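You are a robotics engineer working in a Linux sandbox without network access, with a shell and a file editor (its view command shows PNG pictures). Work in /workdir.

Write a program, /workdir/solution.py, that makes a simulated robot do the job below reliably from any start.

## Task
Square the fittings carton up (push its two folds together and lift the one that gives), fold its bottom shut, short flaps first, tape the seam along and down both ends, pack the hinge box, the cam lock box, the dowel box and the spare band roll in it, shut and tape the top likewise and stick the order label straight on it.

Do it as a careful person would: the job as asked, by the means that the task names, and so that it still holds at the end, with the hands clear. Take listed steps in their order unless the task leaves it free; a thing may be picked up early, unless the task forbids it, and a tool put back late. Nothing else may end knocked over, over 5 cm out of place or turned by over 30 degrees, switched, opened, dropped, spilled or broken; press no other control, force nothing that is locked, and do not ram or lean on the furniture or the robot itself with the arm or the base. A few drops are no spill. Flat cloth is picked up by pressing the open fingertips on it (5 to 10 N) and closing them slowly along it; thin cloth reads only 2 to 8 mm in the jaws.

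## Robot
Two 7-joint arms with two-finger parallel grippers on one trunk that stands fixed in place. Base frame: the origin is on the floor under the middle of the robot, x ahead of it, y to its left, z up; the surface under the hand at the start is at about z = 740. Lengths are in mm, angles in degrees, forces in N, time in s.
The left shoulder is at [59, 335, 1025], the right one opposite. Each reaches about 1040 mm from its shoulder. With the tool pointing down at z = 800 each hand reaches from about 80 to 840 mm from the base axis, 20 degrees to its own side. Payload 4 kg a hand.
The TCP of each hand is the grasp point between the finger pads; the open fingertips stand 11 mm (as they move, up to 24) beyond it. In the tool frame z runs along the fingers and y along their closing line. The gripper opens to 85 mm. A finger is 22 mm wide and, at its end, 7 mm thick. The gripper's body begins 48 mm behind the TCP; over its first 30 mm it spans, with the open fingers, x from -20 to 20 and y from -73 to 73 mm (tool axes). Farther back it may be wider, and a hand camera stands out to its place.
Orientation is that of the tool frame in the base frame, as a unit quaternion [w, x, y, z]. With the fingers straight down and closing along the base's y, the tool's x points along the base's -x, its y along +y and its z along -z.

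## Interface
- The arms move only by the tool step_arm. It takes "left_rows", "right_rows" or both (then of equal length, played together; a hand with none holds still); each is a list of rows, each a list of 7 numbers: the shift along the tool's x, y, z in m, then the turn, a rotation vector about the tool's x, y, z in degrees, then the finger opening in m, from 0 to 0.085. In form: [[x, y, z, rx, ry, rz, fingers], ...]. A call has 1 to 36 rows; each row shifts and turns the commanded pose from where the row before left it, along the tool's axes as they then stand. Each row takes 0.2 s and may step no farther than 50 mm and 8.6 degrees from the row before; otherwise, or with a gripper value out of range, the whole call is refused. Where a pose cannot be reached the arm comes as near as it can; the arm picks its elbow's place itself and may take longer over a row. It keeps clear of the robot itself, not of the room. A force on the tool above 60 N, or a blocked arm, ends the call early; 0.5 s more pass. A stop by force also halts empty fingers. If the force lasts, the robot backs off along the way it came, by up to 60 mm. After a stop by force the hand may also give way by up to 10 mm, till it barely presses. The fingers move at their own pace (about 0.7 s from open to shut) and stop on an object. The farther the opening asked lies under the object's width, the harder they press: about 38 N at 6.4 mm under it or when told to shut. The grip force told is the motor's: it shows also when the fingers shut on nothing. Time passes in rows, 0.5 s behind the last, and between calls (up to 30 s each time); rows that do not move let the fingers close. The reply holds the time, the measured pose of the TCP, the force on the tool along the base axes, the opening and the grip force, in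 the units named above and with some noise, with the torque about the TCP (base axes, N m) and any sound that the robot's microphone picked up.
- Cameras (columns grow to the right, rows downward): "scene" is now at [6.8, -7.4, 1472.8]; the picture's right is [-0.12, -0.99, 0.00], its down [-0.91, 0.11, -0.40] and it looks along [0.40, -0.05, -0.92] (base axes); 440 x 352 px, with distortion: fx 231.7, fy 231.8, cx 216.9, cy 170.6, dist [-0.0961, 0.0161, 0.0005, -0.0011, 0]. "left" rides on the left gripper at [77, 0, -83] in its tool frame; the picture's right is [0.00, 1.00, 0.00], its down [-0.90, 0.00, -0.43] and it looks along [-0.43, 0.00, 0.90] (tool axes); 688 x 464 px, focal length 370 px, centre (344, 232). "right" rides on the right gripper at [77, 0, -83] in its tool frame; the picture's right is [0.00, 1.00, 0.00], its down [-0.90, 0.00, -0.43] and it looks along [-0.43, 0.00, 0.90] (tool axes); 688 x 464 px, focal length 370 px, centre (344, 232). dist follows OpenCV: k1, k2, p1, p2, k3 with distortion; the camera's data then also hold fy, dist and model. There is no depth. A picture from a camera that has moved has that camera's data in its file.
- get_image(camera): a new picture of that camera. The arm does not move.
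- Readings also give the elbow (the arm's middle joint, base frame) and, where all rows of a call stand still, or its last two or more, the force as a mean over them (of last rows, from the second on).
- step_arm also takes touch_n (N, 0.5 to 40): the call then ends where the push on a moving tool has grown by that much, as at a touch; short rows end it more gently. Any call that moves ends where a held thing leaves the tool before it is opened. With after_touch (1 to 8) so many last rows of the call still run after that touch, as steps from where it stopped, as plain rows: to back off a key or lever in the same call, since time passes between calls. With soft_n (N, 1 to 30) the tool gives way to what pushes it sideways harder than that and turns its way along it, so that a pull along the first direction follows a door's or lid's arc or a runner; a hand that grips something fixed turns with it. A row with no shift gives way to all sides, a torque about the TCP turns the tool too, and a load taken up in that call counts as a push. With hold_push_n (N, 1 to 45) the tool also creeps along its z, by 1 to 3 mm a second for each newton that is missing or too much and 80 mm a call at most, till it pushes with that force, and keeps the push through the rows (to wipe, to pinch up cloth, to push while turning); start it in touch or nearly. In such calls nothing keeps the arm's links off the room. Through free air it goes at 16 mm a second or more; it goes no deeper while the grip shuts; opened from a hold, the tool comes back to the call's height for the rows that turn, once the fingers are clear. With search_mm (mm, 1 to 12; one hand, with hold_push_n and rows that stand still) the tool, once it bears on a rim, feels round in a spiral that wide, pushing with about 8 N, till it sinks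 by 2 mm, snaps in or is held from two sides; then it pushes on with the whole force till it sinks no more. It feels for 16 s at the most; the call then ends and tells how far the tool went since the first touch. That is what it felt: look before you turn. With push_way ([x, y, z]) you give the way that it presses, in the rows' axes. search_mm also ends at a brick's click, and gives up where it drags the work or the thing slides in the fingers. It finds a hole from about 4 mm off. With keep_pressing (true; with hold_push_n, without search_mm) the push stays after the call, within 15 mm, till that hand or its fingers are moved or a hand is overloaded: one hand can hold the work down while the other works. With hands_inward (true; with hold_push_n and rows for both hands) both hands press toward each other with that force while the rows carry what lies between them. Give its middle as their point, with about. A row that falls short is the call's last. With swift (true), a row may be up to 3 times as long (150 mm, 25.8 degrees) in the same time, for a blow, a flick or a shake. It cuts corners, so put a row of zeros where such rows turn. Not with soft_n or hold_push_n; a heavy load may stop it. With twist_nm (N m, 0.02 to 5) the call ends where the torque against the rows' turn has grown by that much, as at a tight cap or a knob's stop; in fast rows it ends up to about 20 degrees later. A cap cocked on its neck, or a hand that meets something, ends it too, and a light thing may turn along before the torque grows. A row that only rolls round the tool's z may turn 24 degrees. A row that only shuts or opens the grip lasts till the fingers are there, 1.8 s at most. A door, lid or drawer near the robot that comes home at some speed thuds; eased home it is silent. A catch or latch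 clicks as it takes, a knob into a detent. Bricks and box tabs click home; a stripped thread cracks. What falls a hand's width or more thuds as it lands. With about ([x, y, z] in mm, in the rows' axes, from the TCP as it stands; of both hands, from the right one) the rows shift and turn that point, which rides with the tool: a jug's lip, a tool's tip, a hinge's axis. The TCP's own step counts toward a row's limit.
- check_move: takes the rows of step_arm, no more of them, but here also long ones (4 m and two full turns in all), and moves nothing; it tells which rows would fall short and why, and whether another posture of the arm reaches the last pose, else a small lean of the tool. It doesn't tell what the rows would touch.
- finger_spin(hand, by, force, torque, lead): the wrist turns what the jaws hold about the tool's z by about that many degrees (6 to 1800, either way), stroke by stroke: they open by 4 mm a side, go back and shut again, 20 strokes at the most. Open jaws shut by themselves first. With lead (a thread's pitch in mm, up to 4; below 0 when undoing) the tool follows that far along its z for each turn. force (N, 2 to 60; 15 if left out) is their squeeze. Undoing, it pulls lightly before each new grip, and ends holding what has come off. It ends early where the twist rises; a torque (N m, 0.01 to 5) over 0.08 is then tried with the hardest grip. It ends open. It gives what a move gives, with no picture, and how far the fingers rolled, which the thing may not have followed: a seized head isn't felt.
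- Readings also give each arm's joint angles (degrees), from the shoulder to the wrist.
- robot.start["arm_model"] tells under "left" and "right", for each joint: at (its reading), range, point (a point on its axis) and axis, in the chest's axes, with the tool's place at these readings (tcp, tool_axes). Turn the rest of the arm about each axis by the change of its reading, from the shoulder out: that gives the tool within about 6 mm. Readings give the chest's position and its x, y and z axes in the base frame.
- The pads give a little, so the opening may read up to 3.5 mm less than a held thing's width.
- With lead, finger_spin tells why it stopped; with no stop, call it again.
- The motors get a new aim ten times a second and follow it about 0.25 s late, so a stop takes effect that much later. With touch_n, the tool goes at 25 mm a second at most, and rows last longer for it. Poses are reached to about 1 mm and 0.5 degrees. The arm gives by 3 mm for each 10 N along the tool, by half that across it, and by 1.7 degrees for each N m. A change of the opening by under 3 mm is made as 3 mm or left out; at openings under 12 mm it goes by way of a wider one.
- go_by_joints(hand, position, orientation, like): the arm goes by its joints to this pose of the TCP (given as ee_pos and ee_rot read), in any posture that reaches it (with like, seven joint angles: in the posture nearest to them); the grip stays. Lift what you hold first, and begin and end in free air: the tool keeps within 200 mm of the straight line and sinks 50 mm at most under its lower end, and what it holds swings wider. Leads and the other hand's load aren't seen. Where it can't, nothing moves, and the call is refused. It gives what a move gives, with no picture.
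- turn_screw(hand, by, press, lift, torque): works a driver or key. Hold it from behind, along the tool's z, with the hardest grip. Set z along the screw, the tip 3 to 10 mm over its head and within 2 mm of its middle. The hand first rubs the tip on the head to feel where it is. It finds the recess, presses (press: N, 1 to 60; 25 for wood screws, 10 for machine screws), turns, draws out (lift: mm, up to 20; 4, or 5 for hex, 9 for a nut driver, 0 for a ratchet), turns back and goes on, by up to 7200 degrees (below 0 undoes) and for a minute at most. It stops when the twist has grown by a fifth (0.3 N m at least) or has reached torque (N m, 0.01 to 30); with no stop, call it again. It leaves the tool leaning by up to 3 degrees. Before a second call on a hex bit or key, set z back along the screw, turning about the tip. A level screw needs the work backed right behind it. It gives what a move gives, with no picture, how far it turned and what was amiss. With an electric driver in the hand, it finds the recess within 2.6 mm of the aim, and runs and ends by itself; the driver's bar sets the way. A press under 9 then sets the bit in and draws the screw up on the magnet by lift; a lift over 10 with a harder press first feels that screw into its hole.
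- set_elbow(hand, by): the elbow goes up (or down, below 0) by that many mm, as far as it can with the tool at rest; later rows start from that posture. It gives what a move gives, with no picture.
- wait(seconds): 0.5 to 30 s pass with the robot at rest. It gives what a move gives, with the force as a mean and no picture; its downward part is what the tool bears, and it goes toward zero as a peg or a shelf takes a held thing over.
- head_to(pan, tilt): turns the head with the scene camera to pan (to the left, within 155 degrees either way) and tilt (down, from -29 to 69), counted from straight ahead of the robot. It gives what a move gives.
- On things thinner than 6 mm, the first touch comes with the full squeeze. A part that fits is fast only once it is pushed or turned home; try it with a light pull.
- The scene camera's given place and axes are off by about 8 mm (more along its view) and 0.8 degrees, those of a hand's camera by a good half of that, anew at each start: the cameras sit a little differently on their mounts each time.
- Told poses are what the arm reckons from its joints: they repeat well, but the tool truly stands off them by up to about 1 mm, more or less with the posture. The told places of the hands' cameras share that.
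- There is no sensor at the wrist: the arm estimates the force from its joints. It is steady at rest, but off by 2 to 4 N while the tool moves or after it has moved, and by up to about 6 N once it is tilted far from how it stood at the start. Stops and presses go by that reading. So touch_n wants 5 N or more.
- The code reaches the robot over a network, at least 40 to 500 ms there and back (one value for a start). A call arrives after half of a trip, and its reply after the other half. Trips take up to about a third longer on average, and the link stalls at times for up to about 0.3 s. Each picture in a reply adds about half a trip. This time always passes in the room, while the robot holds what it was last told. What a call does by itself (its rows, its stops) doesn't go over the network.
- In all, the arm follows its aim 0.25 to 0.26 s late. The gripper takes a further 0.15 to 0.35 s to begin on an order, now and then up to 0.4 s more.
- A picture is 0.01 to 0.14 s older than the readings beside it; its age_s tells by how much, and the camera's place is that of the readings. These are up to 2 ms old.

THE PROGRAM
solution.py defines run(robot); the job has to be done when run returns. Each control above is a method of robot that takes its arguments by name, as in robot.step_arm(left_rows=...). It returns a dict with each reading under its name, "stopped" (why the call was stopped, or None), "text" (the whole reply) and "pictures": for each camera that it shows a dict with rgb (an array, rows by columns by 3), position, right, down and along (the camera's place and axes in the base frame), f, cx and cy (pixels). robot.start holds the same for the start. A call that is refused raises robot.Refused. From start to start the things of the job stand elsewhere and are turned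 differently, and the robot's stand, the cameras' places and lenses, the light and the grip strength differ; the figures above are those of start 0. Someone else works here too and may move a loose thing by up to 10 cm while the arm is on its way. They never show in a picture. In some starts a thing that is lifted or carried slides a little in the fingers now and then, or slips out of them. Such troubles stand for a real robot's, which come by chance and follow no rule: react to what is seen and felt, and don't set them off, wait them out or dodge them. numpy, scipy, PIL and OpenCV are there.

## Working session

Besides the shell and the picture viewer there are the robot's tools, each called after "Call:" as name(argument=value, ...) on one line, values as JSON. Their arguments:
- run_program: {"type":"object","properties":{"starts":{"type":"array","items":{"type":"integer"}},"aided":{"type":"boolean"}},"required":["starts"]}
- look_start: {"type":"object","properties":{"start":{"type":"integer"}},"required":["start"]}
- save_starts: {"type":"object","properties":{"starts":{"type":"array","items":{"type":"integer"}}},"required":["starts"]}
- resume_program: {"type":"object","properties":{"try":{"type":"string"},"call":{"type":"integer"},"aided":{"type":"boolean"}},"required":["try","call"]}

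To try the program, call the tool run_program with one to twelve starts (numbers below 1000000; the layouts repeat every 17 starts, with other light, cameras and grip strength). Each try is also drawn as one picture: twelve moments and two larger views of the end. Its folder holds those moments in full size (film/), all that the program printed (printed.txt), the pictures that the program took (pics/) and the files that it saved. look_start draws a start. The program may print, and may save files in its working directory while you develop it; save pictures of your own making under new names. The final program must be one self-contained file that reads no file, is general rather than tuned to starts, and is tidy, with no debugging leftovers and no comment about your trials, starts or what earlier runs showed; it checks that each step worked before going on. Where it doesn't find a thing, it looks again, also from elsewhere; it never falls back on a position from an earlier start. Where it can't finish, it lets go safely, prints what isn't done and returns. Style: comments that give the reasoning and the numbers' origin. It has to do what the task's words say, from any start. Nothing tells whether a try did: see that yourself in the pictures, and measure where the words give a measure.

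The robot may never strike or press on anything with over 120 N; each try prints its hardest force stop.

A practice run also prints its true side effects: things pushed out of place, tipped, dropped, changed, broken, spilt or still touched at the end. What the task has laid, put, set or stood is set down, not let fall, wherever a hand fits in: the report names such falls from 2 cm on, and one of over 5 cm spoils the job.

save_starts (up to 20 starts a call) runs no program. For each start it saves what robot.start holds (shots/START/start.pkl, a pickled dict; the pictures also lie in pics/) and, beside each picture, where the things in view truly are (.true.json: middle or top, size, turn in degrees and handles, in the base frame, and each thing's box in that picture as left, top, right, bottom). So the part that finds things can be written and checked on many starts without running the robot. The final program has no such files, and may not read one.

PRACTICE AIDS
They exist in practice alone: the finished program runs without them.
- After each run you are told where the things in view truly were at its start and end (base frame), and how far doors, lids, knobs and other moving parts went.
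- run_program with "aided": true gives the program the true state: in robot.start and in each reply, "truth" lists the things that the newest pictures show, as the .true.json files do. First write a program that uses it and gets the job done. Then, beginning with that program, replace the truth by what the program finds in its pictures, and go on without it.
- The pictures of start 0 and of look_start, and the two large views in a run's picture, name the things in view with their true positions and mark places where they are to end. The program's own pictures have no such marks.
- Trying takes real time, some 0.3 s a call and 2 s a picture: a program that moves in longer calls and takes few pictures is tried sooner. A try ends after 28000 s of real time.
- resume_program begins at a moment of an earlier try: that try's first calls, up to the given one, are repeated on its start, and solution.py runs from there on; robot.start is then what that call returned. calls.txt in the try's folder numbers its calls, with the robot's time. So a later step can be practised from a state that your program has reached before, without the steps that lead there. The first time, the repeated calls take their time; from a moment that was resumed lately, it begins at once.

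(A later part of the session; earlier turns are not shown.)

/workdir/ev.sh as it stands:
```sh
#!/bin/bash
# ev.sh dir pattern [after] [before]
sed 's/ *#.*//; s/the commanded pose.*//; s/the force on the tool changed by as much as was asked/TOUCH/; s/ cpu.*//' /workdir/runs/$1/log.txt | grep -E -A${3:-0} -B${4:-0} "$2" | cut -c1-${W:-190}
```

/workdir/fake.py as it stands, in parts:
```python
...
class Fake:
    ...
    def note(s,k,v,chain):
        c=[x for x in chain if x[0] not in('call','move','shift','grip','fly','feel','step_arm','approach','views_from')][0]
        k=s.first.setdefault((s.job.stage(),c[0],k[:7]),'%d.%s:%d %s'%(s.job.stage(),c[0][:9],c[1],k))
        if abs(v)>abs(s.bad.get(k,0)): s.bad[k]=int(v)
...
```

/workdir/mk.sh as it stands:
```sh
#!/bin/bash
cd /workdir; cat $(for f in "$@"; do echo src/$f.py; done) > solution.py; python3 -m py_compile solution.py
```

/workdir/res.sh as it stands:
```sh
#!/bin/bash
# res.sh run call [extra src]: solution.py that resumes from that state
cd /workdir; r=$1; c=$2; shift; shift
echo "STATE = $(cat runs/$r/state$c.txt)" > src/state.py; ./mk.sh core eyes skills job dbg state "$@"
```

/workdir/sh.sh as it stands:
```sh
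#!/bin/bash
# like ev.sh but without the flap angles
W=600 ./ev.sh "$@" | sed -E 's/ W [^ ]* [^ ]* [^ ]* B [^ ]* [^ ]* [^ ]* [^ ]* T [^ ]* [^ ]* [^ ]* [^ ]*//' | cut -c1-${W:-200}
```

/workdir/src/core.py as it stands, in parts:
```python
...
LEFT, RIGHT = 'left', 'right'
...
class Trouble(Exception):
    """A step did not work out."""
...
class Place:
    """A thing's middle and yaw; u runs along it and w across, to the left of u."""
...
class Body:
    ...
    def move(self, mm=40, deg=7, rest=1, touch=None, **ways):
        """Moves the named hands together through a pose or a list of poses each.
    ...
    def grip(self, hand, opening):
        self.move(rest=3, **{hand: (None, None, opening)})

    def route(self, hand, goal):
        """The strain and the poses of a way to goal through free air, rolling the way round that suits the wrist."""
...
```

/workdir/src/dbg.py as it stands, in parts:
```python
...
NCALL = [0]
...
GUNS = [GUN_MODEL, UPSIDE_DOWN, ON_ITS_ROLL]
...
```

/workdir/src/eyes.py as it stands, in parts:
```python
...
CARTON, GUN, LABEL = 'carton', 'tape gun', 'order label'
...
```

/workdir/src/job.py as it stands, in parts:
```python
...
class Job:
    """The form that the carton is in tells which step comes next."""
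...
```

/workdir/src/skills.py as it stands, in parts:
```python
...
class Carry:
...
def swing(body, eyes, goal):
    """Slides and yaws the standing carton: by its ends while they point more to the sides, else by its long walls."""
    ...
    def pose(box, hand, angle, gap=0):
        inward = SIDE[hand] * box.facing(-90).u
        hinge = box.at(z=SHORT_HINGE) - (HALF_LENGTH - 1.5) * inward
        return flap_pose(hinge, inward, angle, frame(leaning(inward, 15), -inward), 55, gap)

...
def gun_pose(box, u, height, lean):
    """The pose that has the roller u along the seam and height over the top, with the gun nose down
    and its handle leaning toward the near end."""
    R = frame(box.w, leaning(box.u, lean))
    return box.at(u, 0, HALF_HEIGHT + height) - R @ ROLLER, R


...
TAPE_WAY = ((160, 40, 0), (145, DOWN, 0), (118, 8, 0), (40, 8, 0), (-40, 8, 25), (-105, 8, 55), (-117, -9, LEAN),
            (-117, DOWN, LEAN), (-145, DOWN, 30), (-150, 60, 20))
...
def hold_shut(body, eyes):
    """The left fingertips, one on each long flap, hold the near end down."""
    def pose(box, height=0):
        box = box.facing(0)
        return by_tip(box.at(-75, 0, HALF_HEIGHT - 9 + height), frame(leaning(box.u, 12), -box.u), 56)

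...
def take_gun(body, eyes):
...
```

View /workdir/runs/051_start12/film.png

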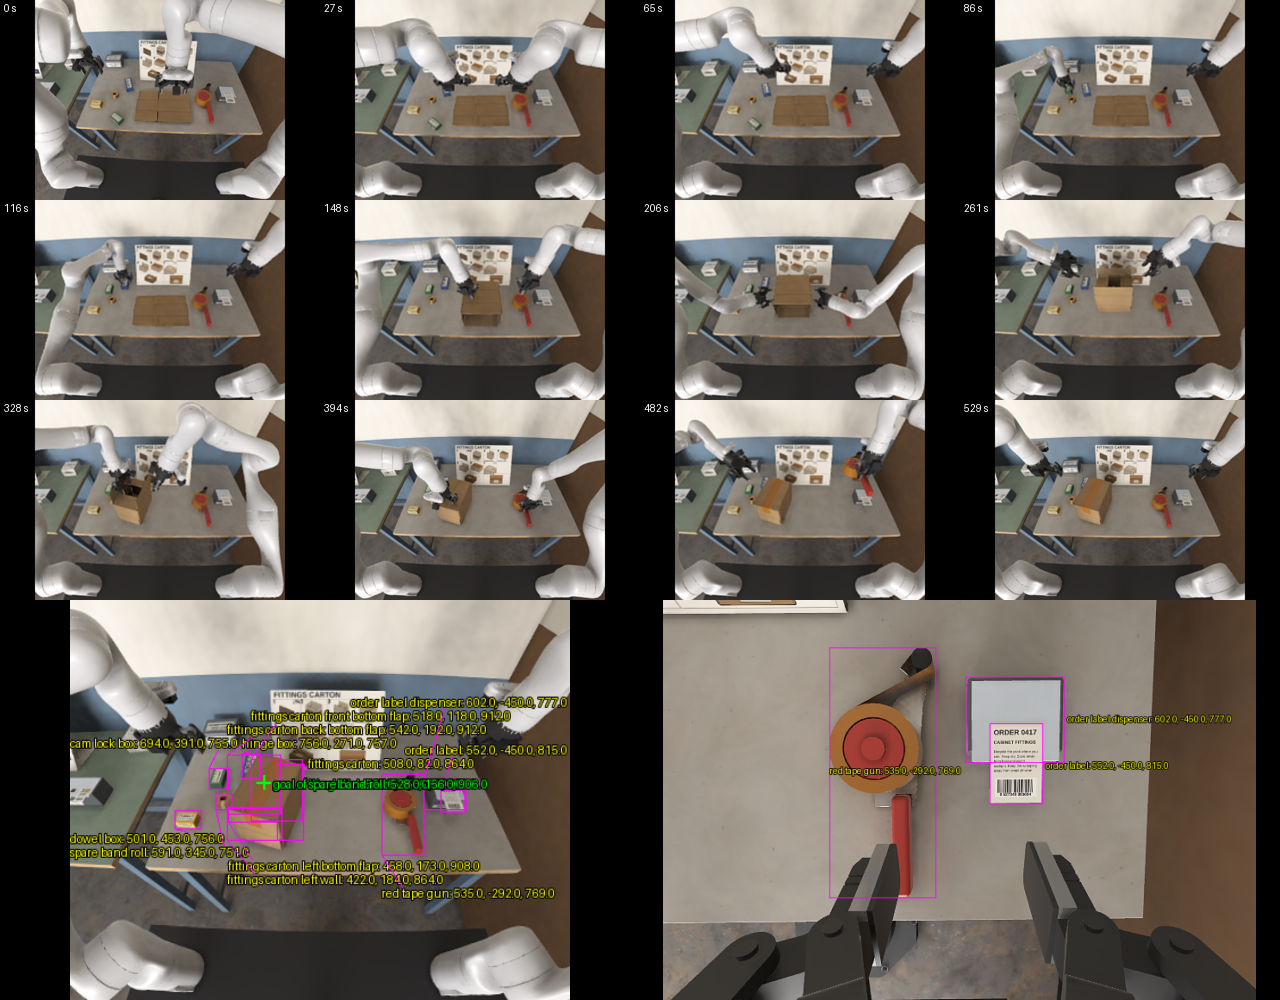

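View /workdir/runs/051_start12/pics/260_left.png

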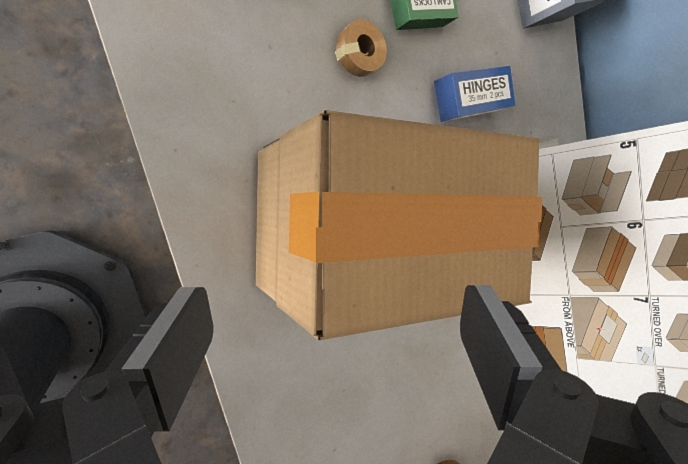

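```bash
cd /workdir; W=200 ./sh.sh 050_start6 "SLIPPED" 22 12 | head -80; cat runs/050_start6/state226.txt | head -c 2500
```

```text
253 hold_shut:1274  l[513 171 934] e[-0 -2 11] F[-4 3 23] g59/7 | 552,70,864 y-25 t90
254 take_gun:1283  r[571 -195 1016] e[-2 -0 -1] F[-1 2 1] g50/0 | 552,70,864 y-25 t90
  see tape g True r sh [92] [574 -194 740] y5.4   moved [0 0] -0 
256 take_gun:1283  r[573 -194 847] e[-0 0 -0] F[-0 1 0] g50/0 | 552,70,864 y-25 t90
  see tape g True r sh [79] [573 -195 740] y5.5   moved [-0 -1] 0 err [0 -0] 0.5
258 take_gun:1284  r[574 -194 777] e[0 0 0] F[-0 2 0] g50/0 | 552,70,864 y-25 t90
259 take_gun:1285  r[574 -194 777] e[0 0 0] F[0 1 0] g22/31 | 552,70,864 y-25 t90
  fit slide [0 -0 0] -0.0 [-0.  0.  1.] 62.8 121
  -> gun_slide [-0.  0.  1.]
  true gun: dx -0.9 z at centre 0.3 turn 0.2
262 take_gun:1289  r[573 -195 807] e[-0 -0 0] F[-0 2 -4] g22/31 | 552,70,864 y-25 t90
263 take_gun:1290  r[573 -194 1077] e[-0 0 0] F[-1 2 -4] g22/31 | 552,70,864 y-25 t90
264 tape_seam:1343 SLIPPED stopped in row 5 (right hand): the held thing left the tool; 
!! Trying to turn it over: the tape gun slipped out of the fingers.
265 let_go:1895  r[608 -148 1088] e[-0 0 0] F[-2 1 -0] g12/0 | 553,72,864 y-24 t90
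266 let_go:1900  l[506 175 1094] e[0 1 -0] F[1 0 0] g56/0 | 553,72,864 y-24 t90
267 let_go:1900  r[605 -157 1121] e[0 -0 -0] F[-1 2 -0] g12/0 | 553,72,864 y-24 t90
268 let_go:1901  l[501 387 1078] e[1 1 -2] F[1 -0 1] g56/0 | 553,72,864 y-24 t90
269 settle:393 J l[500 387 1080] e[0 1 0] F[0 0 1] g56/0 | 553,72,864 y-24 t90
270 let_go:1904  r[500 -334 1079] e[0 -0 -1] F[0 3 0] g12/0 | 553,72,864 y-24 t90
271 settle:393 J r[500 -334 1080] e[0 -0 0] F[0 2 -1] g12/0 | 553,72,864 y-24 t90
272 find:911  l[634 405 1082] e[0 -1 -1] F[-0 0 1] g85/0 r[634 -302 1083] e[-0 0 -0] F[-1 3 -0] g85/0 | 553,72,864 y-24 t90
  see carton True l+r+s sh [72 15 9 16 7 13 18 17 48 30] [586 141 864] y-23.2 form 5 [-0 90 90 90 90] moved [1 -0] 1 err [2 -1] 0.8
  see tape g False l+r+s sh [0 45 34 35 38] [574 -194 740] y5.4   moved [0 0] 0 
  see hinge  True l+r+s sh [69 62 10 3 18 62 5 13 16 18] [735 572 740] y-28.3   moved [0 -1] 0 err [2 -1] -0.3
  see cam lo False l+r+s sh [37 33 13 13 13 30 37 17 33 10] [517 521 740] y-0.3   moved [0 0] 0 err [-2 1] -0.3
  see dowel  True l+r+s sh [88] [697 421 740] y0.1   moved [-0 -0] -0 err [-1 -0] 0.1
  see spare  True l+r+s sh [87] [514 407 740] y0.9   moved [-0 0] -0 err [-1 -1] 11.9
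  see order  True l+r+s sh [94] [541 -348 815] y-9.3   moved [0 -0] 0 err [-1 -1] 0.7
276 find:911  l[604 206 1083] e[-0 -0 0] F[-1 1 2] g85/0 r[604 -102 1084] e[0 0 0] F[-0 1 -1] g85/0 | 553,72,864 y-24 t90
  see tape g False l+r+s sh [0 43 34 31 43] [574 -194 740] y5.4   moved [0 0] 0 
  see cam lo False l+r+s sh [50 41 17 47 45 32 47 50 20 37] [517 521 740] y-0.3   moved [0 0] 0 err [-2 1] -0.3
280 find:911  l[774 317 1084] e[-0 1 1] F[1 1 3] g85/0 r[774 -212 1082] e[-0 0 -1] F[-1 2 0] g85/0 | 553,72,864 y-24 t90
  see tape g False l+r+s sh [0 42 40 42 29] [574 -194 740] y5.4   moved [0 0] 0 
  see cam lo False l+r+s sh [33 37 17 13 30 37 20 30 17 13] [517 521 740] y-0.3   moved [0 0] 0 err [-2 1] -0.3
--
459 put_good:1520  l[614 192 818] e[1 -0 -1] F[-0 -1 -2] g51/0 | 710,141,790 y-91 t90
460 put_good:1527  l[632 192 836] e[-0 -0 -1] F[-1 0 0] g51/0 | 710,141,790 y-91 t90
461 put_good:1528  l[632 192 976] e[-0 -0 -1] F[-1 -1 -1] g51/0 | 710,141,790 y-91 t90
462 pack:1866  r[583 -31 1032] e[0 0 0] F[0 1 0] g85/0 | 710,141,790 y-91 t90
463 take_good:1438  l[514 406 966] e[-0 -1 -2] F[-1 -0 0] g85/0 | 710,141,790 y-91 t90
  see spare  True l sh [86] [515 409 740] y-1.0   moved [1 2] -2 err [-0 1] 10.0
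465 take_good:1438  l[514 408 822] e[-0 -1 -0] F[1 1 1] g81/0 | 710,141,790 y-91 t90
  see spare  True l sh [59 59 9 16 18 17 25] [514 409 740] y-0.9   moved [-0 0] 0 err [-1 1] 10.1
467 take_good:1440  l[514 408 768] e[-1 -0 0] F[-1 0 2] g81/0 | 710,141,790 y-91 t90
468 take_good:1442  l[514 409 768] e[-1 -0 0] F[-1 0 1] g57/18 | 710,141,790 y-91 t90
469 take_good:1443  | 710,141,790 y-91 t90
470 take_good:1446  l[514 409 988] e[-0 -0 0] F[0 -2 -0] g57/18 | 710,141,790 y-91 t90
471 put_good:1506 SLIPPED stopped in row 5 (left hand): the held thing left the tool; 
!! Trying to pack it and fold the short top flaps: the spare band roll slipped out of the fingers.
472 let_go:1900  l[538 345 1095] e[0 -0 0] F[-0 0 -0] g51/0 | 710,141,790 y-91 t90
473 let_go:1900  r[577 -41 1093] e[1 -0 0] F[1 1 -1] g85/0 | 710,141,790 y-91 t90
474 let_go:1901  l[500 386 1079] e[0 0 -1] F[0 2 1] g51/0 | 710,141,790 y-91 t90
475 settle:393 J l[500 386 1080] e[-0 0 0] F[1 -0 0] g51/0 | 710,141,790 y-91 t90
476 settle:393 J r[577 -40 1092] e[0 0 -1] F[-0 1 -0] g85/0 | 710,141,790 y-91 t90
477 let_go:1904  r[501 -334 1079] e[1 -0 -1] F[-0 1 0] g85/0 | 710,141,790 y-91 t90
478 find:911  l[634 406 1082] e[-0 -0 -1] F[-1 -1 2] g85/0 r[634 -302 1083] e[0 0 0] F[-1 1 -0] g85/0 | 710,141,790 y-91 t90
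  see carton True l+r+s sh [80] [633 139 790] y-91.2 form 7 [-0 0 1 0 0] moved [1 -3] -1 err [-0 -3] -0.2
  see tape g False l+r+s sh [0 35 38 40 35] [574 -194 740] y5.4   moved [0 0] 0 
  see spare  True l+r+s sh [7 73 37 42 52 45 0] [530 369 740] y10.0   moved [16 -40] 11 err [-3 -0] -20.0
  see order  True l+r+s sh [91] [541 -349 815] y-9.5   moved [0 -0] -0 err [-1 -2] 0.5
482 find:911  l[605 206 1084] e[1 0 1] F[0 1 2] g85/0 r[604 -102 1083] e[-1 -0 0] F[-1 2 -0] g85/0 | 710,141,790 y-91 t90
  see tape g False l+r+s sh [0 41 45 45 34] [574 -194 740] y5.4   moved [0 0] 0 
486 find:911  l[774 316 1084] e[-0 -0 1] F[-0 -0 2] g85/0 r[774 -212 1083] e[-0 -0 -0] F[-1 1 0] g85/0 | 710,141,790 y-91 t90
  see tape g False l+r+s sh [0 33 29 31 31] [574 -194 740] y5.4   moved [0 0] 0 err [-120 -125] -32.6
490 find:911  l[495 317 1084] e[0 1 1] F[1 1 0] g85/0 r[494 -211 1082] e[-1 1 -1] F[-1 1 -0] g85/0 | 710,141,790 y-91 t90
  see tape g False l+r+s sh [0 16 14 16 12] [574 -194 740] y5.4   moved [0 0] 0 
== 7 pack it and fold the short top flaps call 493
494 pack:1866  r[585 -34 1032] e[1 0 0] F[-1 2 0] g85/0 | 710,141,790 y-91 t90
495 take_good:1438  l[530 369 968] e[-0 0 -0] F[0 -0 0] g85/0 | 710,141,790 y-91 t90
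  see spare  True l sh [82] [531 370 740] y8.5   moved [0 1] -1 err [-2 1] -21.5
{'job': {'surveyed': True, 'labelled': False, 'across': ('P', 634.0, 140.0, 864.0, -90.0), 'spot': ('P', 586.0, 140.0, 864.0, -25.0), 'gun_home': ('P', 573.5229089377474, -194.98072464196105, 740.0, 5.300925605039653), 'label_way': None, 'tape_good': False, 'checked': [], 'retaped': [], 'maybe_inside': [], 'flaws': []}, 'ids': {'carton': 5, 'tape gun': 0, 'order label': 0, 'hinge box': 1, 'cam lock box': 1, 'dowel box': 0, 'spare band roll': 0}, 'eyes': {'error': {'scene': ('A', [-2.8218811534246018, -3.695033984874027, -0.7715929656420834, 0.4887397939458627, -0.5031579309979796, 0.09667484512592509]), 'left': ('A', [-0.6141345149700068, 2.146819980884237, -10.262345790613121, 0.24243245525930032, 0.27723113937159893, -0.14681844523628498]), 'right': ('A', [-1.5742992284043267, 1.0405397050429184, 3.8953432006456863, -0.06660904629598455, -0.2613114423126947, 0.13075913689196042])}, 'front': 438, 'right': -540, 'left': 644, 'leaflet': [(879.05, -97.0), (900.55, 333.0)], 'tint': {'scene': ('A', [1.0927355289459229, 0.9890554547309875, 0.9165688157081604]), 'left': ('A', [1.0725961923599243, 0.9955909848213196, 0.9303690195083618]), 'right': ('A', [1.0145946741104126, 1.0106780529022217, 0.9730531573295593])}, 'level': 1.7361581926128868, 'place': {'carton': ('P', 621.6647050906636, 135.54687314595185, 864.0, -13.577121579046997), 'tape gun': ('P', 573.1627406790759, -194.9153705989154, 740.0, 5.486684291583157), 'order label': ('P', 540.5071940234042, -348.3718856341588, 815.0, -9.403156370625444), 'hinge box': ('P', 734.5141246960806, 572.9658475757054, 740.0, -28.38353296632149), 'cam lock box': ('P', 516.8297227029375, 521.0157426748145, 740.0, -0.28979782798640485), 'dowel box': ('P', 697.6376398413245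, 421.0435542010051, 740.0, 0.19053131561500677), 'spare band roll': ('P', 513.7266466188904, 407.0179808394921, 740.0, 1.3397249361035986)}, 'values': {'carton': ('A', [2.6984401975213914, 89.99086142926889, 90.0, 89.9902807728481, 89.98470779383598]), 'tape gun': ('A', []), 'order label': ('A', []), 'hinge box': ('A', []), 'cam lock box': None, 'dowel box': ('A', []), 'spare band roll': ('A', [])}}, 'aim': {'left': (('A', [494.1, 316.1, 1082.5]), ('A', [[0.9026281447907739, 0.0029057277209222354, 0.4304114182709122], [0.0670955312945277, -0.9887028343835124, -0.13403318604851008], [0.42515952525125356, 0.1498608088474813, -0.8926259664942017]]), 85), 'right': (('A', [493.7, -212.2, 1082.8]), ('A', [[0.9008084710882294, -0.0010804959476399603, 0.43421530
```

```bash
cd /workdir; cat > src/rec.py <<'EOF'
def _to(self):
    body, eyes = self.body, self.eyes
    if not hasattr(self, 'n'):
        self.n = 0; NCALL[0] = 264
        eyes.note(CARTON, Place(585, 141, 864, -24)); del eyes.place[GUN]; eyes.stances[GUN] = list(GUNS)
        body.aim[RIGHT] = (*body.pose(RIGHT), 12); body.aim[LEFT] = (*body.pose(LEFT), 56)
        raise Trouble('resumed')
    self.n += 1
    if self.n > 3:
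        self.labelled = True; return
    swing(body, eyes, self.spot)
    box = hold_shut(body, eyes)
    take_gun(body, eyes)
    way = body.route(RIGHT, gun_pose(box, *TAPE_WAY[0]))[1]
    body.move(mm=48, deg=8.4, rest=0, right=way[:[1, 3, 5][self.n - 1]])
    del body.carrying[RIGHT]; body.grip(RIGHT, 40)
    raise Trouble('dropped on purpose')
Job.turn_over = _to
EOF
./res.sh 050_start6 226 rec
```

```text
(no output)
```

Call:
resume_program(try="050_start6", call=264, aided=true)

```text
start 6: the program ran to its end; ended at 1074 s after 186 calls; force stops 0; side effects: none; picture: runs/052_start6/film.png
truly, at the start (base frame, mm): fittings carton middle [622.0, 161.0, 742.0], turned -85.0 degrees; hinge box middle [733.0, 573.0, 757.0], turned -28.0 degrees; fittings carton inside top [581.0, 158.0, 818.0], turned -85.0 degrees; cam lock box middle [801.0, 186.0, 755.0], turned 51.0 degrees; dowel box middle [619.0, 356.0, 756.0], turned -68.0 degrees; spare band roll middle [515.0, 408.0, 751.0], turned 169.0 degrees; order label middle [542.0, -347.0, 815.0], turned -100.0 degrees; fittings carton left bottom flap middle [537.0, 189.0, 748.0], turned to 0.0 degrees (shut 90.0, open 0.0); fittings carton back bottom flap middle [549.0, 5.0, 751.0], turned to 0.0 degrees (shut 90.0, open 0.0); fittings carton front bottom flap middle [536.0, 154.0, 742.0], turned to 0.0 degrees (shut 90.0, open 0.0); fittings carton left wall middle [620.0, 196.0, 748.0], turned to 2.0 degrees (shut 90.0, open 0.0); fittings carton back wall middle [635.0, 12.0, 751.0], turned to 178.0 degrees (shut 90.0, open 0.0); fittings carton left top flap middle [702.0, 203.0, 748.0], turned to 0.0 degrees (shut 90.0, open 0.0); red tape gun middle [610.0,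 -174.0, 769.0], turned 5.0 degrees
truly, at the end (base frame, mm): fittings carton middle [528.0, 83.0, 864.0], turned -29.0 degrees; hinge box middle [733.0, 573.0, 757.0], turned -28.0 degrees; fittings carton inside top [566.0, 150.0, 906.0], turned -29.0 degrees; cam lock box middle [519.0, 520.0, 755.0], turned 0.0 degrees; dowel box middle [698.0, 421.0, 756.0], turned 0.0 degrees; spare band roll middle [515.0, 408.0, 751.0], turned 169.0 degrees; order label middle [541.0, -348.0, 815.0], turned -99.0 degrees; fittings carton left bottom flap middle [502.0, 187.0, 908.0], turned to 90.0 degrees (shut 90.0, open 0.0); fittings carton back bottom flap middle [584.0, 184.0, 912.0], turned to 90.3 degrees (shut 90.0, open 0.0); fittings carton left wall middle [468.0, 205.0, 864.0], turned to 90.2 degrees (shut 90.0, open 0.0); fittings carton back wall middle [603.0, 217.0, 864.0], turned to 89.8 degrees (shut 90.0, open 0.0); order label dispenser middle [591.0, -356.0, 777.0], turned -99.0 degrees; fittings carton front bottom flap middle [547.0, 116.0, 912.0], turned to 90.3 degrees (shut 90.0, open 0.0); red tape gun middle [450.0, -230.0, 767.0], turned 84.0 degrees; fittings carton right bottom flap middle [630.0, 114.0, 908.0], turned to 90.0 degrees (shut 90.0, open 0.0); fittings carton left top flap middle [468.0, 205.0, 782.0], turned to 0.0 degrees (shut 90.0, open 0.0)
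truly, parts that move: fittings carton left bottom flap turns from 90 (shut) to 0 (open) degrees: 0 at the start, 0 to 129.6 on the way, 90 at the end; fittings carton back bottom flap turns from 90 (shut) to 0 (open) degrees: 0 at the start, -1.6 to 90.3 on the way, 90.3 at the end; fittings carton front bottom flap turns from 90 (shut) to 0 (open) degrees: 0 at the start, 0 to 90.5 on the way, 90.3 at the end; fittings carton left wall turns from 90 (shut) to 0 (open) degrees: 2 at the start, 2 to 135 on the way, 90.2 at the end; fittings carton back wall turns from 90 (shut) to 0 (open) degrees: 178 at the start, 45 to 178 on the way, 89.8 at the end; fittings carton left top flap turns from 90 (shut) to 0 (open) degrees: 0 at the start, 0 to 0 on the way, 0 at the end; fittings carton front top flap turns from 90 (shut) to 0 (open) degrees: 0 at the start, -1.4 to 2.4 on the way, 1.4 at the end; fittings carton back top flap turns from 90 (shut) to 0 (open) degrees: 0 at the start, -0.2 to 1.9 on the way, 0.2 at the end
Trying to turn it over: resumed.
Trying to turn it over: dropped on purpose.
Trying to turn it over: something is in the way.
Trying to turn it over: something is in the way.
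Trying to turn it over: something is in the way.
Trying to turn it over: something is in the way.
Not done: turn it over; stand it upright; pack it and fold the short top flaps; fold the long top flaps; tape the top; stick the label on.
```

```bash
cd /workdir; W=165 ./sh.sh 052_start6 "." | head -190
```

```text
== 5 turn it over call 226
!! Trying to turn it over: resumed.
265 let_go:2069  r[639 -108 1098] e[1 0 0] F[-1 1 -0] g12/0 | 530,83,864 y-29 t90
266 let_go:2074  r[632 -124 1128] e[0 -0 -0] F[-2 1 0] g12/0 | 530,83,864 y-29 t90
267 let_go:2074  l[506 173 1093] e[-0 -1 -1] F[-0 1 0] g56/0 | 530,83,864 y-29 t90
268 let_go:2075  l[500 386 1078] e[-0 -0 -2] F[0 -1 0] g56/0 | 530,83,864 y-29 t90
269 by_joints:384 J l[500 387 1080] e[-0 1 -0] F[-1 1 -0] g56/0 | 530,83,864 y-29 t90
270 let_go:2078  r[500 -333 1080] e[-0 1 -0] F[-1 2 0] g12/0 | 530,83,864 y-29 t90
271 find:946  l[634 406 1083] e[-1 -0 -0] F[1 0 1] g85/0 r[634 -302 1084] e[-0 0 1] F[-2 2 1] g85/0 | 530,83,864 y-29 t90
  see carton True l+r+s sh [90 18 3 8 17 16 50 22 22 41] [565 150 864] y-29.3 form 5 [1 90 90 90 90] moved [-20 9] -5 err [-2 0] -0.3
  see tape g True l+r+s sh [63 18 5 3 12 8 44 15 34 23 22 19] [680 -163 740] y-7.5    err [-1 4] -2.5
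  see hinge  True l+r+s sh [64 62 10 8 17 62 4 16 18 10] [735 573 740] y-28.3   moved [0 -0] 0 err [2 -0] -0.3
  see cam lo False l+r+s sh [30 37 10 17 17 33 33 13 23 10] [517 521 740] y-0.3   moved [0 0] 0 err [-2 1] -0.3
  see dowel  True l+r+s sh [87] [698 421 740] y0.1   moved [-0 -0] -0 err [-0 0] 0.1
  see spare  True l+r+s sh [84] [514 407 740] y1.2   moved [-0 0] -0 err [-1 -1] 12.2
  see order  True l+r+s sh [78] [541 -348 815] y-9.3   moved [0 -0] 0 err [-1 -1] 0.7
275 find:946  l[604 206 1083] e[-1 0 -0] F[2 1 2] g85/0 r[604 -102 1083] e[-1 -0 -0] F[-1 2 -1] g85/0 | 530,83,864 y-29 t90
  see cam lo False l+r+s sh [40 32 23 23 22 27 43 47 20 20] [517 521 740] y-0.3   moved [0 0] 0 err [-2 1] -0.3
279 find:946  l[775 315 1082] e[1 -1 -1] F[1 -0 2] g85/0 r[774 -213 1084] e[-1 -1 1] F[0 1 0] g85/0 | 530,83,864 y-29 t90
  see cam lo False l+r+s sh [30 33 13 13 13 30 20 10 17 10] [517 521 740] y-0.3   moved [0 0] 0 err [-2 1] -0.3
283 find:946  l[494 316 1082] e[-0 -0 -1] F[1 1 1] g85/0 r[494 -213 1083] e[-0 -1 -0] F[-1 1 1] g85/0 | 530,83,864 y-29 t90
284 by_joints:384 J r[495 -212 1083] e[0 -0 0] F[-1 2 -1] g85/0 | 530,83,864 y-29 t90
  see cam lo True l+r+s sh [63 65 13 28 15 65 69 24 22 20] [517 521 740] y-0.5   moved [0 -0] -0 err [-2 1] -0.5
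288 look_over:956  r[646 -164 1012] e[0 -1 0] F[-1 0 -1] g85/0 | 530,83,864 y-29 t90
  see tape g True r sh [92 92 49 6 7 43 24 5 7 47 16 20 16 13 2 [681 -167 740] y-4.8   moved [1 -4] 3 err [0 0] 0.2
290 take_gun:1321  r[680 -166 1017] e[-1 0 0] F[-1 1 1] g50/0 | 530,83,864 y-29 t90
  see tape g True r sh [97 6 97 9 7 7 6 3 6 45 16 16 12 22 9] [681 -167 740] y-4.8   moved [0 0] -0 err [0 0] 0.2
292 take_gun:1321  r[680 -166 847] e[-0 0 -0] F[-1 2 -0] g50/0 | 530,83,864 y-29 t90
  see tape g True r sh [92 4 6 4 11 5 11 12 10 39 12 8 15 3 4] [680 -167 740] y-4.8   moved [-1 -0] 0 err [-0 0] 0.2
294 take_gun:1323  r[680 -166 777] e[-1 0 -0] F[0 1 1] g50/0 | 530,83,864 y-29 t90
295 take_gun:1324  r[680 -166 777] e[-1 0 -0] F[1 1 0] g22/30 | 530,83,864 y-29 t90
  fit slide [-0 -0 0] -0.0 [1.6 0.  2.9] 84.6 123
  -> gun_slide [1.6 0.  2.9]
  true gun: dx -0.2 z at centre -0.3 turn 0.0
298 take_gun:1331  r[680 -167 807] e[-0 -0 -0] F[0 1 -5] g22/31 | 530,83,864 y-29 t90
299 take_gun:1332  r[656 -173 1062] e[1 -0 -0] F[-0 2 -4] g22/31 | 530,83,864 y-29 t90
300 lay_gun:1343  r[574 -196 1076] e[1 -1 -0] F[-0 2 -5] g22/31 | 530,83,864 y-29 t90
301 lay_gun:1344  r[573 -194 888] e[-1 1 1] F[-1 1 -5] g22/31 | 530,83,864 y-29 t90
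  fit slide [0 -0 0] -0.0 [ 4.2  0.  -1.4] 79.0 124
  -> gun_slide [ 2.6 -0.  -4.3]
  true gun: dx 1.9 z at centre 2.6 turn -3.0
304 lay_gun:1346  r[571 -193 817] e[0 2 1] F[-1 2 -4] g22/31 | 530,83,864 y-29 t90
305 lay_gun:1347  r[571 -193 777] e[-0 2 0] F[-0 1 -4] g22/31 | 530,83,864 y-29 t90
306 lay_gun:1351  r[571 -193 777] e[-0 2 0] F[-2 2 0] g50/0 | 530,83,864 y-29 t90
307 lay_gun:1352  r[573 -194 1018] e[-1 1 1] F[-0 1 -1] g50/0 | 530,83,864 y-29 t90
== 5 turn it over call 307
308 by_joints:384 J r[573 -194 1017] e[-0 0 0] F[-0 2 -1] g50/0 | 530,83,864 y-29 t90
309 hold_shut:1309  l[497 189 1053] e[0 0 0] F[0 -0 -1] g56/0 r[484 4 1130] e[1 -0 0] F[-1 2 0] g85/0 | 530,83,864 y-29 t90
310 by_joints:384 J l[497 189 1053] e[0 1 0] F[-2 -0 0] g56/0 | 530,83,864 y-29 t90
  see carton True l+r+s sh [78] [567 151 864] y-28.9 form 5 [0 90 90 90 90] moved [2 1] 0 err [-0 1] 0.1
314 hold_shut:1310  l[497 188 993] e[-0 -1 -0] F[2 -0 -0] g56/0 | 530,83,864 y-29 t90
315 hold_shut:1311  l[498 188 934] e[-0 -2 11] F[-5 3 24] g59/7 | 529,83,864 y-29 t90
316 take_gun:1321  r[572 -194 1017] e[-2 0 0] F[0 2 -0] g50/0 | 529,83,864 y-29 t90
  see tape g True r sh [95] [573 -193 740] y5.4   moved [-1 2] 0 
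318 take_gun:1321  r[573 -194 847] e[-0 -1 0] F[0 3 1] g50/0 | 529,83,864 y-29 t90
  see tape g True r sh [85] [572 -194 740] y5.6   moved [-0 -0] 0 err [-0 0] 0.6
320 take_gun:1323  r[573 -195 777] e[-0 -2 -0] F[-1 2 0] g50/0 | 529,83,864 y-29 t90
321 take_gun:1324  r[573 -195 778] e[0 -1 1] F[-2 2 2] g22/30 | 529,83,864 y-29 t90
  fit slide [0 -0 0] -0.0 [0.1 0.  1.2] 93.4 121
  -> gun_slide [0.1 0.  1.2]
  true gun: dx -0.9 z at centre 0.6 turn 0.2
324 take_gun:1331  r[572 -194 807] e[-1 -1 0] F[-0 2 -4] g22/30 | 529,83,864 y-29 t90
325 take_gun:1332  r[574 -194 1076] e[1 -1 -1] F[-0 1 -4] g22/32 | 529,83,864 y-29 t90
326 _to:2285  r[593 -163 1084] e[1 -1 -0] F[-0 2 -5] g22/31 | 529,83,864 y-29 t90
327 _to:2286  r[593 -162 1084] e[0 0 0] F[-1 2 -0] g40/0 | 529,83,864 y-29 t90  thud
!! Trying to turn it over: dropped on purpose.
328 let_go:2074  r[589 -168 1118] e[-0 0 -1] F[1 2 0] g40/0 | 529,83,864 y-29 t90
329 let_go:2074  l[492 192 1084] e[1 1 -11] F[1 0 -1] g60/0 | 528,83,864 y-29 t90
330 let_go:2075  l[502 388 1068] e[2 2 -12] F[-1 -0 2] g60/0 | 528,83,864 y-29 t90
331 by_joints:384 J l[500 386 1080] e[0 -0 -0] F[-0 1 0] g60/0 | 528,83,864 y-29 t90
332 by_joints:384 J r[590 -168 1119] e[1 -0 0] F[-2 1 -1] g40/0 | 528,83,864 y-29 t90
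333 let_go:2078  r[500 -334 1079] e[-0 0 -1] F[-1 1 -0] g40/0 | 528,83,864 y-29 t90
334 find:946  l[634 406 1084] e[-0 -0 0] F[0 1 -0] g85/0 r[635 -302 1084] e[1 -0 1] F[-1 2 0] g85/0 | 528,83,864 y-29 t90
  see carton True l+r+s sh [87 20 2 10 15 19 45 18 50 36] [564 151 864] y-29.3 form 5 [0 90 90 90 90] moved [-3 -0] -0 err [-2 1] -0.3
  see tape g False l+r+s sh [22 10 12 20 39 16 8 11 14 14 8 6]  
  see hinge  True l+r+s sh [65 62 8 6 13 62 18 6 15 14] [735 573 740] y-28.4   moved [-0 -0] -0 err [2 -0] -0.4
  see cam lo False l+r+s sh [30 37 13 17 23 33 27 13 30 17] [517 521 740] y-0.5   moved [0 0] 0 err [-2 1] -0.5
  see dowel  True l+r+s sh [87] [697 421 740] y-0.0   moved [-0 0] -0 err [-1 0] -0.0
  see spare  True l+r+s sh [87] [513 408 740] y-1.0   moved [-0 0] -2 err [-2 -0] 10.0
  see order  True l+r+s sh [89] [540 -349 815] y-9.1   moved [-1 -1] 0 err [-1 -1] -0.1
338 find:946  l[605 206 1084] e[1 1 0] F[-1 0 1] g85/0 r[605 -102 1084] e[0 0 1] F[-1 2 0] g85/0 | 528,83,864 y-29 t90
  see tape g True l+r+s sh [22 7 48 12 11 58 58 4 18 15 24 13] [441 -266 740] y-271.1    
  see cam lo False l+r+s sh [40 37 23 23 23 20 43 43 17 13] [517 521 740] y-0.5   moved [0 0] 0 err [-2 1] -0.5
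342 find:946  l[775 316 1082] e[1 -0 -1] F[1 -0 1] g85/0 r[774 -213 1083] e[0 -1 0] F[-1 2 -0] g85/0 | 528,83,864 y-29 t90
  see cam lo False l+r+s sh [33 37 7 13 17 33 20 27 13 13] [517 521 740] y-0.5   moved [0 0] 0 err [-2 1] -0.5
346 find:946  l[494 317 1084] e[-1 1 1] F[1 1 1] g85/0 r[494 -211 1082] e[-1 1 -1] F[-1 2 0] g85/0 | 528,83,864 y-29 t90
347 by_joints:384 J r[494 -212 1084] e[-0 0 0] F[-1 2 0] g85/0 | 528,83,864 y-29 t90
  see cam lo True l+r+s sh [65 61 13 28 9 61 20 72 27 11] [517 521 740] y-0.3   moved [0 0] 0 err [-2 1] -0.3
351 look_over:956  r[408 -265 1010] e[1 1 -1] F[-1 2 -0] g85/0 | 528,83,864 y-29 t90
  see tape g True r sh [53 11 9 4 9 37 19 14 8 7 15 14 9 22 5] [434 -266 740] y-272.4   moved [-7 0] -1 err [-38 2] -0.4
353 take_gun:1321  r[434 -267 1017] e[-0 -1 0] F[-2 2 0] g50/0 | 528,83,864 y-29 t90
  see tape g True r sh [56 9 5 17 7 37 17 11 5 5 31 24 13 20 20 [432 -267 740] y-273.5   moved [-2 -1] -1 err [-37 2] -0.5
355 take_gun:1321  r[432 -266 847] e[-0 1 -0] F[-0 1 0] g50/0 | 528,83,864 y-29 t90
  see tape g False r sh [46 25 14 7 2 33 3 21 21 8 0 16 4 40 26] [432 -267 740] y-273.5   moved [0 0] 0 err [-35 3] 0.5
357 take_gun:1321  r[434 -266 1017] e[0 1 -0] F[-0 2 -1] g50/0 | 528,83,864 y-29 t90
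358 take_gun:1321  r[432 -267 1017] e[-0 0 -0] F[-0 1 -0] g50/0 | 528,83,864 y-29 t90
  see tape g True r sh [59 5 13 7 17 37 14 13 11 10 26 20 20 19 [429 -268 740] y-274.7   moved [-4 -1] -1 err [-37 2] -0.7
360 take_gun:1321  r[429 -268 846] e[0 -0 -0] F[-0 1 -0] g50/0 | 528,83,864 y-29 t90
361 take_gun:1323  r[430 -269 816] e[0 0 0] F[-0 1 2] g50/0 | 528,83,864 y-29 t90 STOP stopped in row 9 (right hand): TOUCH; 
!! Trying to turn it over: something is in the way.
362 let_go:2074  l[479 322 1115] e[-0 -0 -0] F[0 0 1] g85/0 | 528,83,864 y-29 t90
363 let_go:2074  r[430 -268 1094] e[0 0 -1] F[-1 2 -0] g50/0 | 528,83,864 y-29 t90
364 let_go:2075  l[500 386 1080] e[0 -0 -0] F[1 0 0] g85/0 | 528,83,864 y-29 t90
365 let_go:2078  r[501 -334 1079] e[1 0 -1] F[-1 1 -0] g50/0 | 528,83,864 y-29 t90
366 find:946  l[634 406 1083] e[0 0 -0] F[-0 1 2] g85/0 r[634 -301 1082] e[-1 1 -1] F[-2 2 -0] g85/0 | 528,83,864 y-29 t90
  see carton True l+r+s sh [91 3 55 11 15 19 50 20 24 37] [564 150 864] y-29.3 form 5 [0 90 90 90 90] moved [-0 -0] 0 err [-2 0] -0.3
  see tape g False l+r+s sh [39 31 10 13 7 26 6 13 12 14 14 11 15 5  [429 -268 740] y-274.7   moved [0 0] 0 err [-36 2] 0.3
  see hinge  True l+r+s sh [65 62 8 4 19 62 5 14 15 4] [734 573 740] y-28.2   moved [-1 0] 0 err [1 -0] -0.2
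  see cam lo False l+r+s sh [40 43 23 23 23 37 37 23 30 23] [517 521 740] y-0.3   moved [0 0] 0 err [-2 1] -0.3
  see dowel  True l+r+s sh [87] [697 421 740] y0.1   moved [-0 -0] 0 err [-1 -0] 0.1
  see spare  True l+r+s sh [83] [513 407 740] y-1.4   moved [-0 -0] -0 err [-2 -1] 9.6
  see order  True l+r+s sh [84] [540 -349 815] y-9.2   moved [0 -0] -0 err [-1 -1] -0.2
370 find:946  l[604 206 1084] e[-0 -0 1] F[1 0 1] g85/0 r[605 -102 1084] e[1 0 0] F[-1 1 -0] g85/0 | 528,83,864 y-29 t90
  see tape g True l+r+s sh [54 31 7 12 8 23 13 4 4 9 15 20 22 18 20 [425 -268 740] y-277.5   moved [-3 0] -3 
  see cam lo True l+r+s sh [43 38 23 23 3 53 30 30 13 16] [517 534 740] y-0.0   moved [-0 13] 0 err [-2 14] -0.0
374 look_over:956  r[392 -268 1011] e[0 0 -1] F[-1 3 1] g85/0 | 528,83,864 y-29 t90
  see tape g True r sh [51 5 9 5 6 34 16 9 8 11 18 13 9 6 18] [428 -266 740] y-275.0   moved [3 1] 2 err [-37 4] -0.0
376 take_gun:1321  r[428 -266 1017] e[-0 0 -0] F[-1 1 1] g50/0 | 528,83,864 y-29 t90
  see tape g True r sh [57 12 5 17 9 37 16 20 11 7 23 26 7 29 0 [429 -268 740] y-275.1   moved [1 -2] -0 err [-36 3] -0.1
378 take_gun:1321  r[429 -268 847] e[-1 0 -0] F[-1 2 1] g50/0 | 528,83,864 y-29 t90
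  see tape g False r sh [45 8 17 15 6 33 6 20 5 4 10 18 5 34 5] [429 -268 740] y-275.1   moved [0 0] 0 err [-36 3] -0.1
380 take_gun:1321  r[428 -266 1017] e[0 0 -0] F[-1 1 -1] g50/0 | 528,83,864 y-29 t90
381 take_gun:1321  r[429 -268 1017] e[-0 0 -0] F[-0 1 1] g50/0 | 528,83,864 y-29 t90
  see tape g True r sh [58 10 4 18 7 37 17 16 7 11 24 16 8 13 0 [429 -268 740] y-275.1   moved [-0 0] -0 err [-36 3] -0.1
383 take_gun:1321  r[430 -268 847] e[1 -0 -0] F[0 1 1] g50/0 | 528,83,864 y-29 t90
384 take_gun:1323  r[432 -268 815] e[0 0 0] F[0 1 3] g50/1 | 528,83,864 y-29 t90 STOP stopped in row 9 (right hand): TOUCH; 
!! Trying to turn it over: something is in the way.
385 let_go:2074  l[589 211 1115] e[-0 0 -0] F[1 0 0] g85/0 | 528,83,864 y-29 t90
386 let_go:2074  r[434 -268 1094] e[2 0 -1] F[-1 0 0] g50/0 | 528,83,864 y-29 t90
387 let_go:2075  l[500 386 1080] e[0 -0 0] F[-0 -1 1] g85/0 | 528,83,864 y-29 t90
388 let_go:2078  r[502 -334 1078] e[2 0 -2] F[-1 2 0] g50/0 | 528,83,864 y-29 t90
389 find:946  l[634 406 1082] e[-0 0 -1] F[1 1 -0] g85/0 r[634 -302 1083] e[-0 -0 0] F[-2 2 1] g85/0 | 528,83,864 y-29 t90
  see carton True l+r+s sh [91 17 3 8 12 19 50 21 22 37] [564 150 864] y-29.3 form 5 [0 90 90 90 90] moved [0 0] -0 err [-2 0] -0.3
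  see tape g False l+r+s sh [37 28 14 11 9 27 8 14 12 12 11 11 6 5 7 [429 -268 740] y-275.1   moved [0 0] 0 err [-36 3] -0.1
  see hinge  True l+r+s sh [58 62 10 6 19 62 4 6 14 6] [732 573 740] y-28.3   moved [-2 0] -0 err [-1 0] -0.3
  see cam lo False l+r+s sh [23 27 17 20 17 27 17 33 17 23] [517 534 740] y-0.0   moved [0 0] 0 err [-2 14] -0.0
  see dowel  True l+r+s sh [88] [698 421 740] y0.1   moved [0 0] 0 err [-0 -0] 0.1
  see spare  True l+r+s sh [87] [514 407 740] y-1.5   moved [0 -0] -0 err [-1 -1] 9.5
  see order  True l+r+s sh [89] [541 -349 815] y-9.1   moved [0 0] 0 err [-0 -1] -0.1
393 find:946  l[605 206 1084] e[0 0 1] F[0 0 2] g85/0 r[605 -102 1083] e[0 -0 -0] F[-1 1 1] g85/0 | 528,83,864 y-29 t90
  see tape g True l+r+s sh [55 47 7 12 11 20 9 3 8 5 15 18 24 19 23 [425 -267 740] y-277.8   moved [-4 0] -3 
  see cam lo False l+r+s sh [40 33 27 23 43 27 27 13 33 40] [517 534 740] y-0.0   moved [0 0] 0 err [-2 14] -0.0
397 find:946  l[774 316 1083] e[-0 -0 -0] F[1 1 0] g85/0 r[774 -212 1082] e[-1 -0 -1] F[-0 1 0] g85/0 | 528,83,864 y-29 t90
  see cam lo False l+r+s sh [23 30 13 17 13 20 13 10 23 20] [517 534 740] y-0.0   moved [0 0] 0 err [-2 14] -0.0
401 find:946  l[495 317 1083] e[1 1 -0] F[2 -1 2] g85/0 r[495 -212 1083] e[0 0 0] F[-0 0 -0] g85/0 | 528,83,864 y-29 t90
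  see cam lo True l+r+s sh [55 64 13 21 26 69 23 20 19 63] [517 521 740] y-0.3   moved [0 -14] -0 err [-2 1] -0.3
405 look_over:956  r[392 -267 1011] e[-0 0 -1] F[-2 1 -0] g85/0 | 528,83,864 y-29 t90
  see tape g True r sh [52 9 9 5 6 35 13 15 11 9 15 14 4 14 19] [429 -267 740] y-275.5   moved [3 1] 2 err [-36 4] -0.5
407 take_gun:1321  r[428 -266 1017] e[-0 0 -0] F[-1 1 0] g50/0 | 528,83,864 y-29 t90
  see tape g True r sh [56 5 10 12 12 37 17 11 7 8 22 27 29 8 0 [429 -268 740] y-275.5   moved [1 -1] -0 err [-36 3] -0.5
409 take_gun:1321  r[429 -268 846] e[-0 -0 -0] F[-1 2 0] g50/0 | 528,83,864 y-29 t90
  see tape g False r sh [43 25 11 22 11 33 25 3 8 3 10 8 4 14 5] [429 -268 740] y-275.5   moved [0 0] 0 err [-36 3] -0.5
411 take_gun:1321  r[428 -266 1017] e[-1 0 0] F[-0 1 0] g50/0 | 528,83,864 y-29 t90
412 take_gun:1321  r[429 -268 1017] e[-0 -1 -0] F[-0 1 -1] g50/0 | 528,83,864 y-29 t90
  see tape g True r sh [57 6 12 18 9 37 16 8 7 4 10 13 13 22 0] [429 -268 740] y-275.5   moved [0 -0] -0 err [-36 3] -0.5
414 take_gun:1321  r[429 -269 848] e[-0 -1 1] F[0 1 -0] g50/0 | 528,83,864 y-29 t90
415 take_gun:1323  r[430 -269 815] e[0 0 0] F[1 1 2] g50/1 | 528,83,864 y-29 t90 STOP stopped in row 9 (right hand): TOUCH; 
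!! Trying to turn it over: something is in the way.
416 let_go:2074  l[480 322 1114] e[-0 0 -0] F[0 -1 2] g85/0 | 528,83,864 y-29 t90
417 let_go:2074  r[431 -267 1094] e[1 2 -1] F[-1 2 -0] g50/0 | 528,83,864 y-29 t90
418 let_go:2075  l[500 386 1080] e[0 -0 0] F[1 2 1] g85/0 | 528,83,864 y-29 t90
419 let_go:2078  r[502 -333 1079] e[2 1 -1] F[-1 2 -1] g50/0 | 528,83,864 y-29 t90
420 find:946  l[633 407 1082] e[-1 1 -1] F[0 1 2] g85/0 r[634 -302 1082] e[-0 -0 -1] F[-1 1 1] g85/0 | 528,83,864 y-29 t90
  see carton True l+r+s sh [91 5 56 15 10 18 48 20 11 34] [564 150 864] y-29.3 form 5 [0 90 90 90 90] moved [-0 -0] 0 err [-2 0] -0.3
  see tape g False l+r+s sh [35 30 8 10 6 24 4 14 12 9 10 13 14 5 7] [429 -268 740] y-275.5   moved [0 0] 0 err [-36 3] -0.5
  see hinge  True l+r+s sh [62 62 9 7 18 2 13 14 11 64] [734 573 740] y-28.3   moved [2 -1] 0 err [1 -0] -0.3
  see cam lo False l+r+s sh [33 33 13 13 17 37 23 17 37 7] [517 521 740] y-0.3   moved [0 0] 0 err [-2 1] -0.3
  see dowel  True l+r+s sh [88] [697 421 740] y0.1   moved [-0 -0] -0 err [-1 -0] 0.1
  see spare  True l+r+s sh [90] [513 407 740] y-1.1   moved [-0 -0] 0 err [-2 -1] 9.9
  see order  True l+r+s sh [92] [540 -349 815] y-9.1   moved [-0 -0] 0 err [-1 -1] -0.1
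424 find:946  l[604 206 1084] e[-0 -0 1] F[1 -0 2] g85/0 r[604 -102 1083] e[-1 0 -0] F[-1 1 1] g85/0 | 528,83,864 y-29 t90
  see tape g True l+r+s sh [56 47 8 11 7 23 10 7 2 8 17 18 25 18 20 [425 -267 740] y-278.0   moved [-4 0] -2 
  see cam lo False l+r+s sh [43 23 27 27 27 30 30 35 17 17] [517 521 740] y-0.3   moved [0 0] 0 err [-2 1] -0.3
428 find:946  l[774 316 1083] e[-0 -0 -0] F[-0 -0 1] g85/0 r[774 -211 1082] e[0 1 -1] F[-1 1 -0] g85/0 | 528,83,864 y-29 t90
  see cam lo False l+r+s sh [27 37 17 13 17 37 13 33 13 13] [517 521 740] y-0.3   moved [0 0] 0 err [-2 1] -0.3
432 find:946  l[495 316 1084] e[0 0 0] F[4 0 0] g85/0 r[494 -212 1083] e[-0 0 -0] F[-1 1 0] g85/0 | 528,83,864 y-29 t90
  see cam lo True l+r+s sh [74] [517 521 740] y-0.3   moved [0 0] 0 err [-2 1] -0.3
436 look_over:956  r[392 -268 1013] e[0 -0 1] F[-0 1 1] g85/0 | 528,83,864 y-29 t90
  see tape g True r sh [52 9 7 4 8 36 16 8 2 10 14 14 5 16 21] [428 -266 740] y-275.7   moved [3 1] 2 err [-37 4] -0.7
438 take_gun:1321  r[428 -266 1017] e[-0 -0 -0] F[-0 1 -0] g50/0 | 528,83,864 y-29 t90
  see tape g True r sh [56 12 17 3 12 37 17 8 11 14 24 28 18 21 [429 -267 740] y-275.7   moved [1 -1] -0 err [-36 3] -0.7
440 take_gun:1321  r[429 -267 847] e[0 1 0] F[-0 2 -0] g50/0 | 528,83,864 y-29 t90
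  see tape g False r sh [42 16 6 21 25 33 5 23 5 10 2 8 4 14 26] [429 -267 740] y-275.7   moved [0 0] 0 err [-36 3] -0.7
442 take_gun:1321  r[427 -266 1017] e[-0 0 0] F[-1 1 -0] g50/0 | 528,83,864 y-29 t90
443 take_gun:1321  r[428 -267 1018] e[-0 0 1] F[0 1 -0] g50/0 | 528,83,864 y-29 t90
  see tape g True r sh [57 12 6 18 8 37 15 13 8 11 22 22 15 7 0 [429 -267 740] y-275.8   moved [-0 0] -0 err [-36 3] -0.8
445 take_gun:1321  r[429 -267 847] e[0 0 -0] F[-0 2 0] g50/0 | 528,83,864 y-29 t90
446 take_gun:1323  r[431 -268 815] e[0 0 0] F[0 0 3] g50/1 | 528,83,864 y-29 t90 STOP stopped in row 9 (right hand): TOUCH; 
!! Trying to turn it over: something is in the way.
447 let_go:2074  l[480 321 1115] e[0 0 0] F[2 -0 1] g85/0 | 528,83,864 y-29 t90
```

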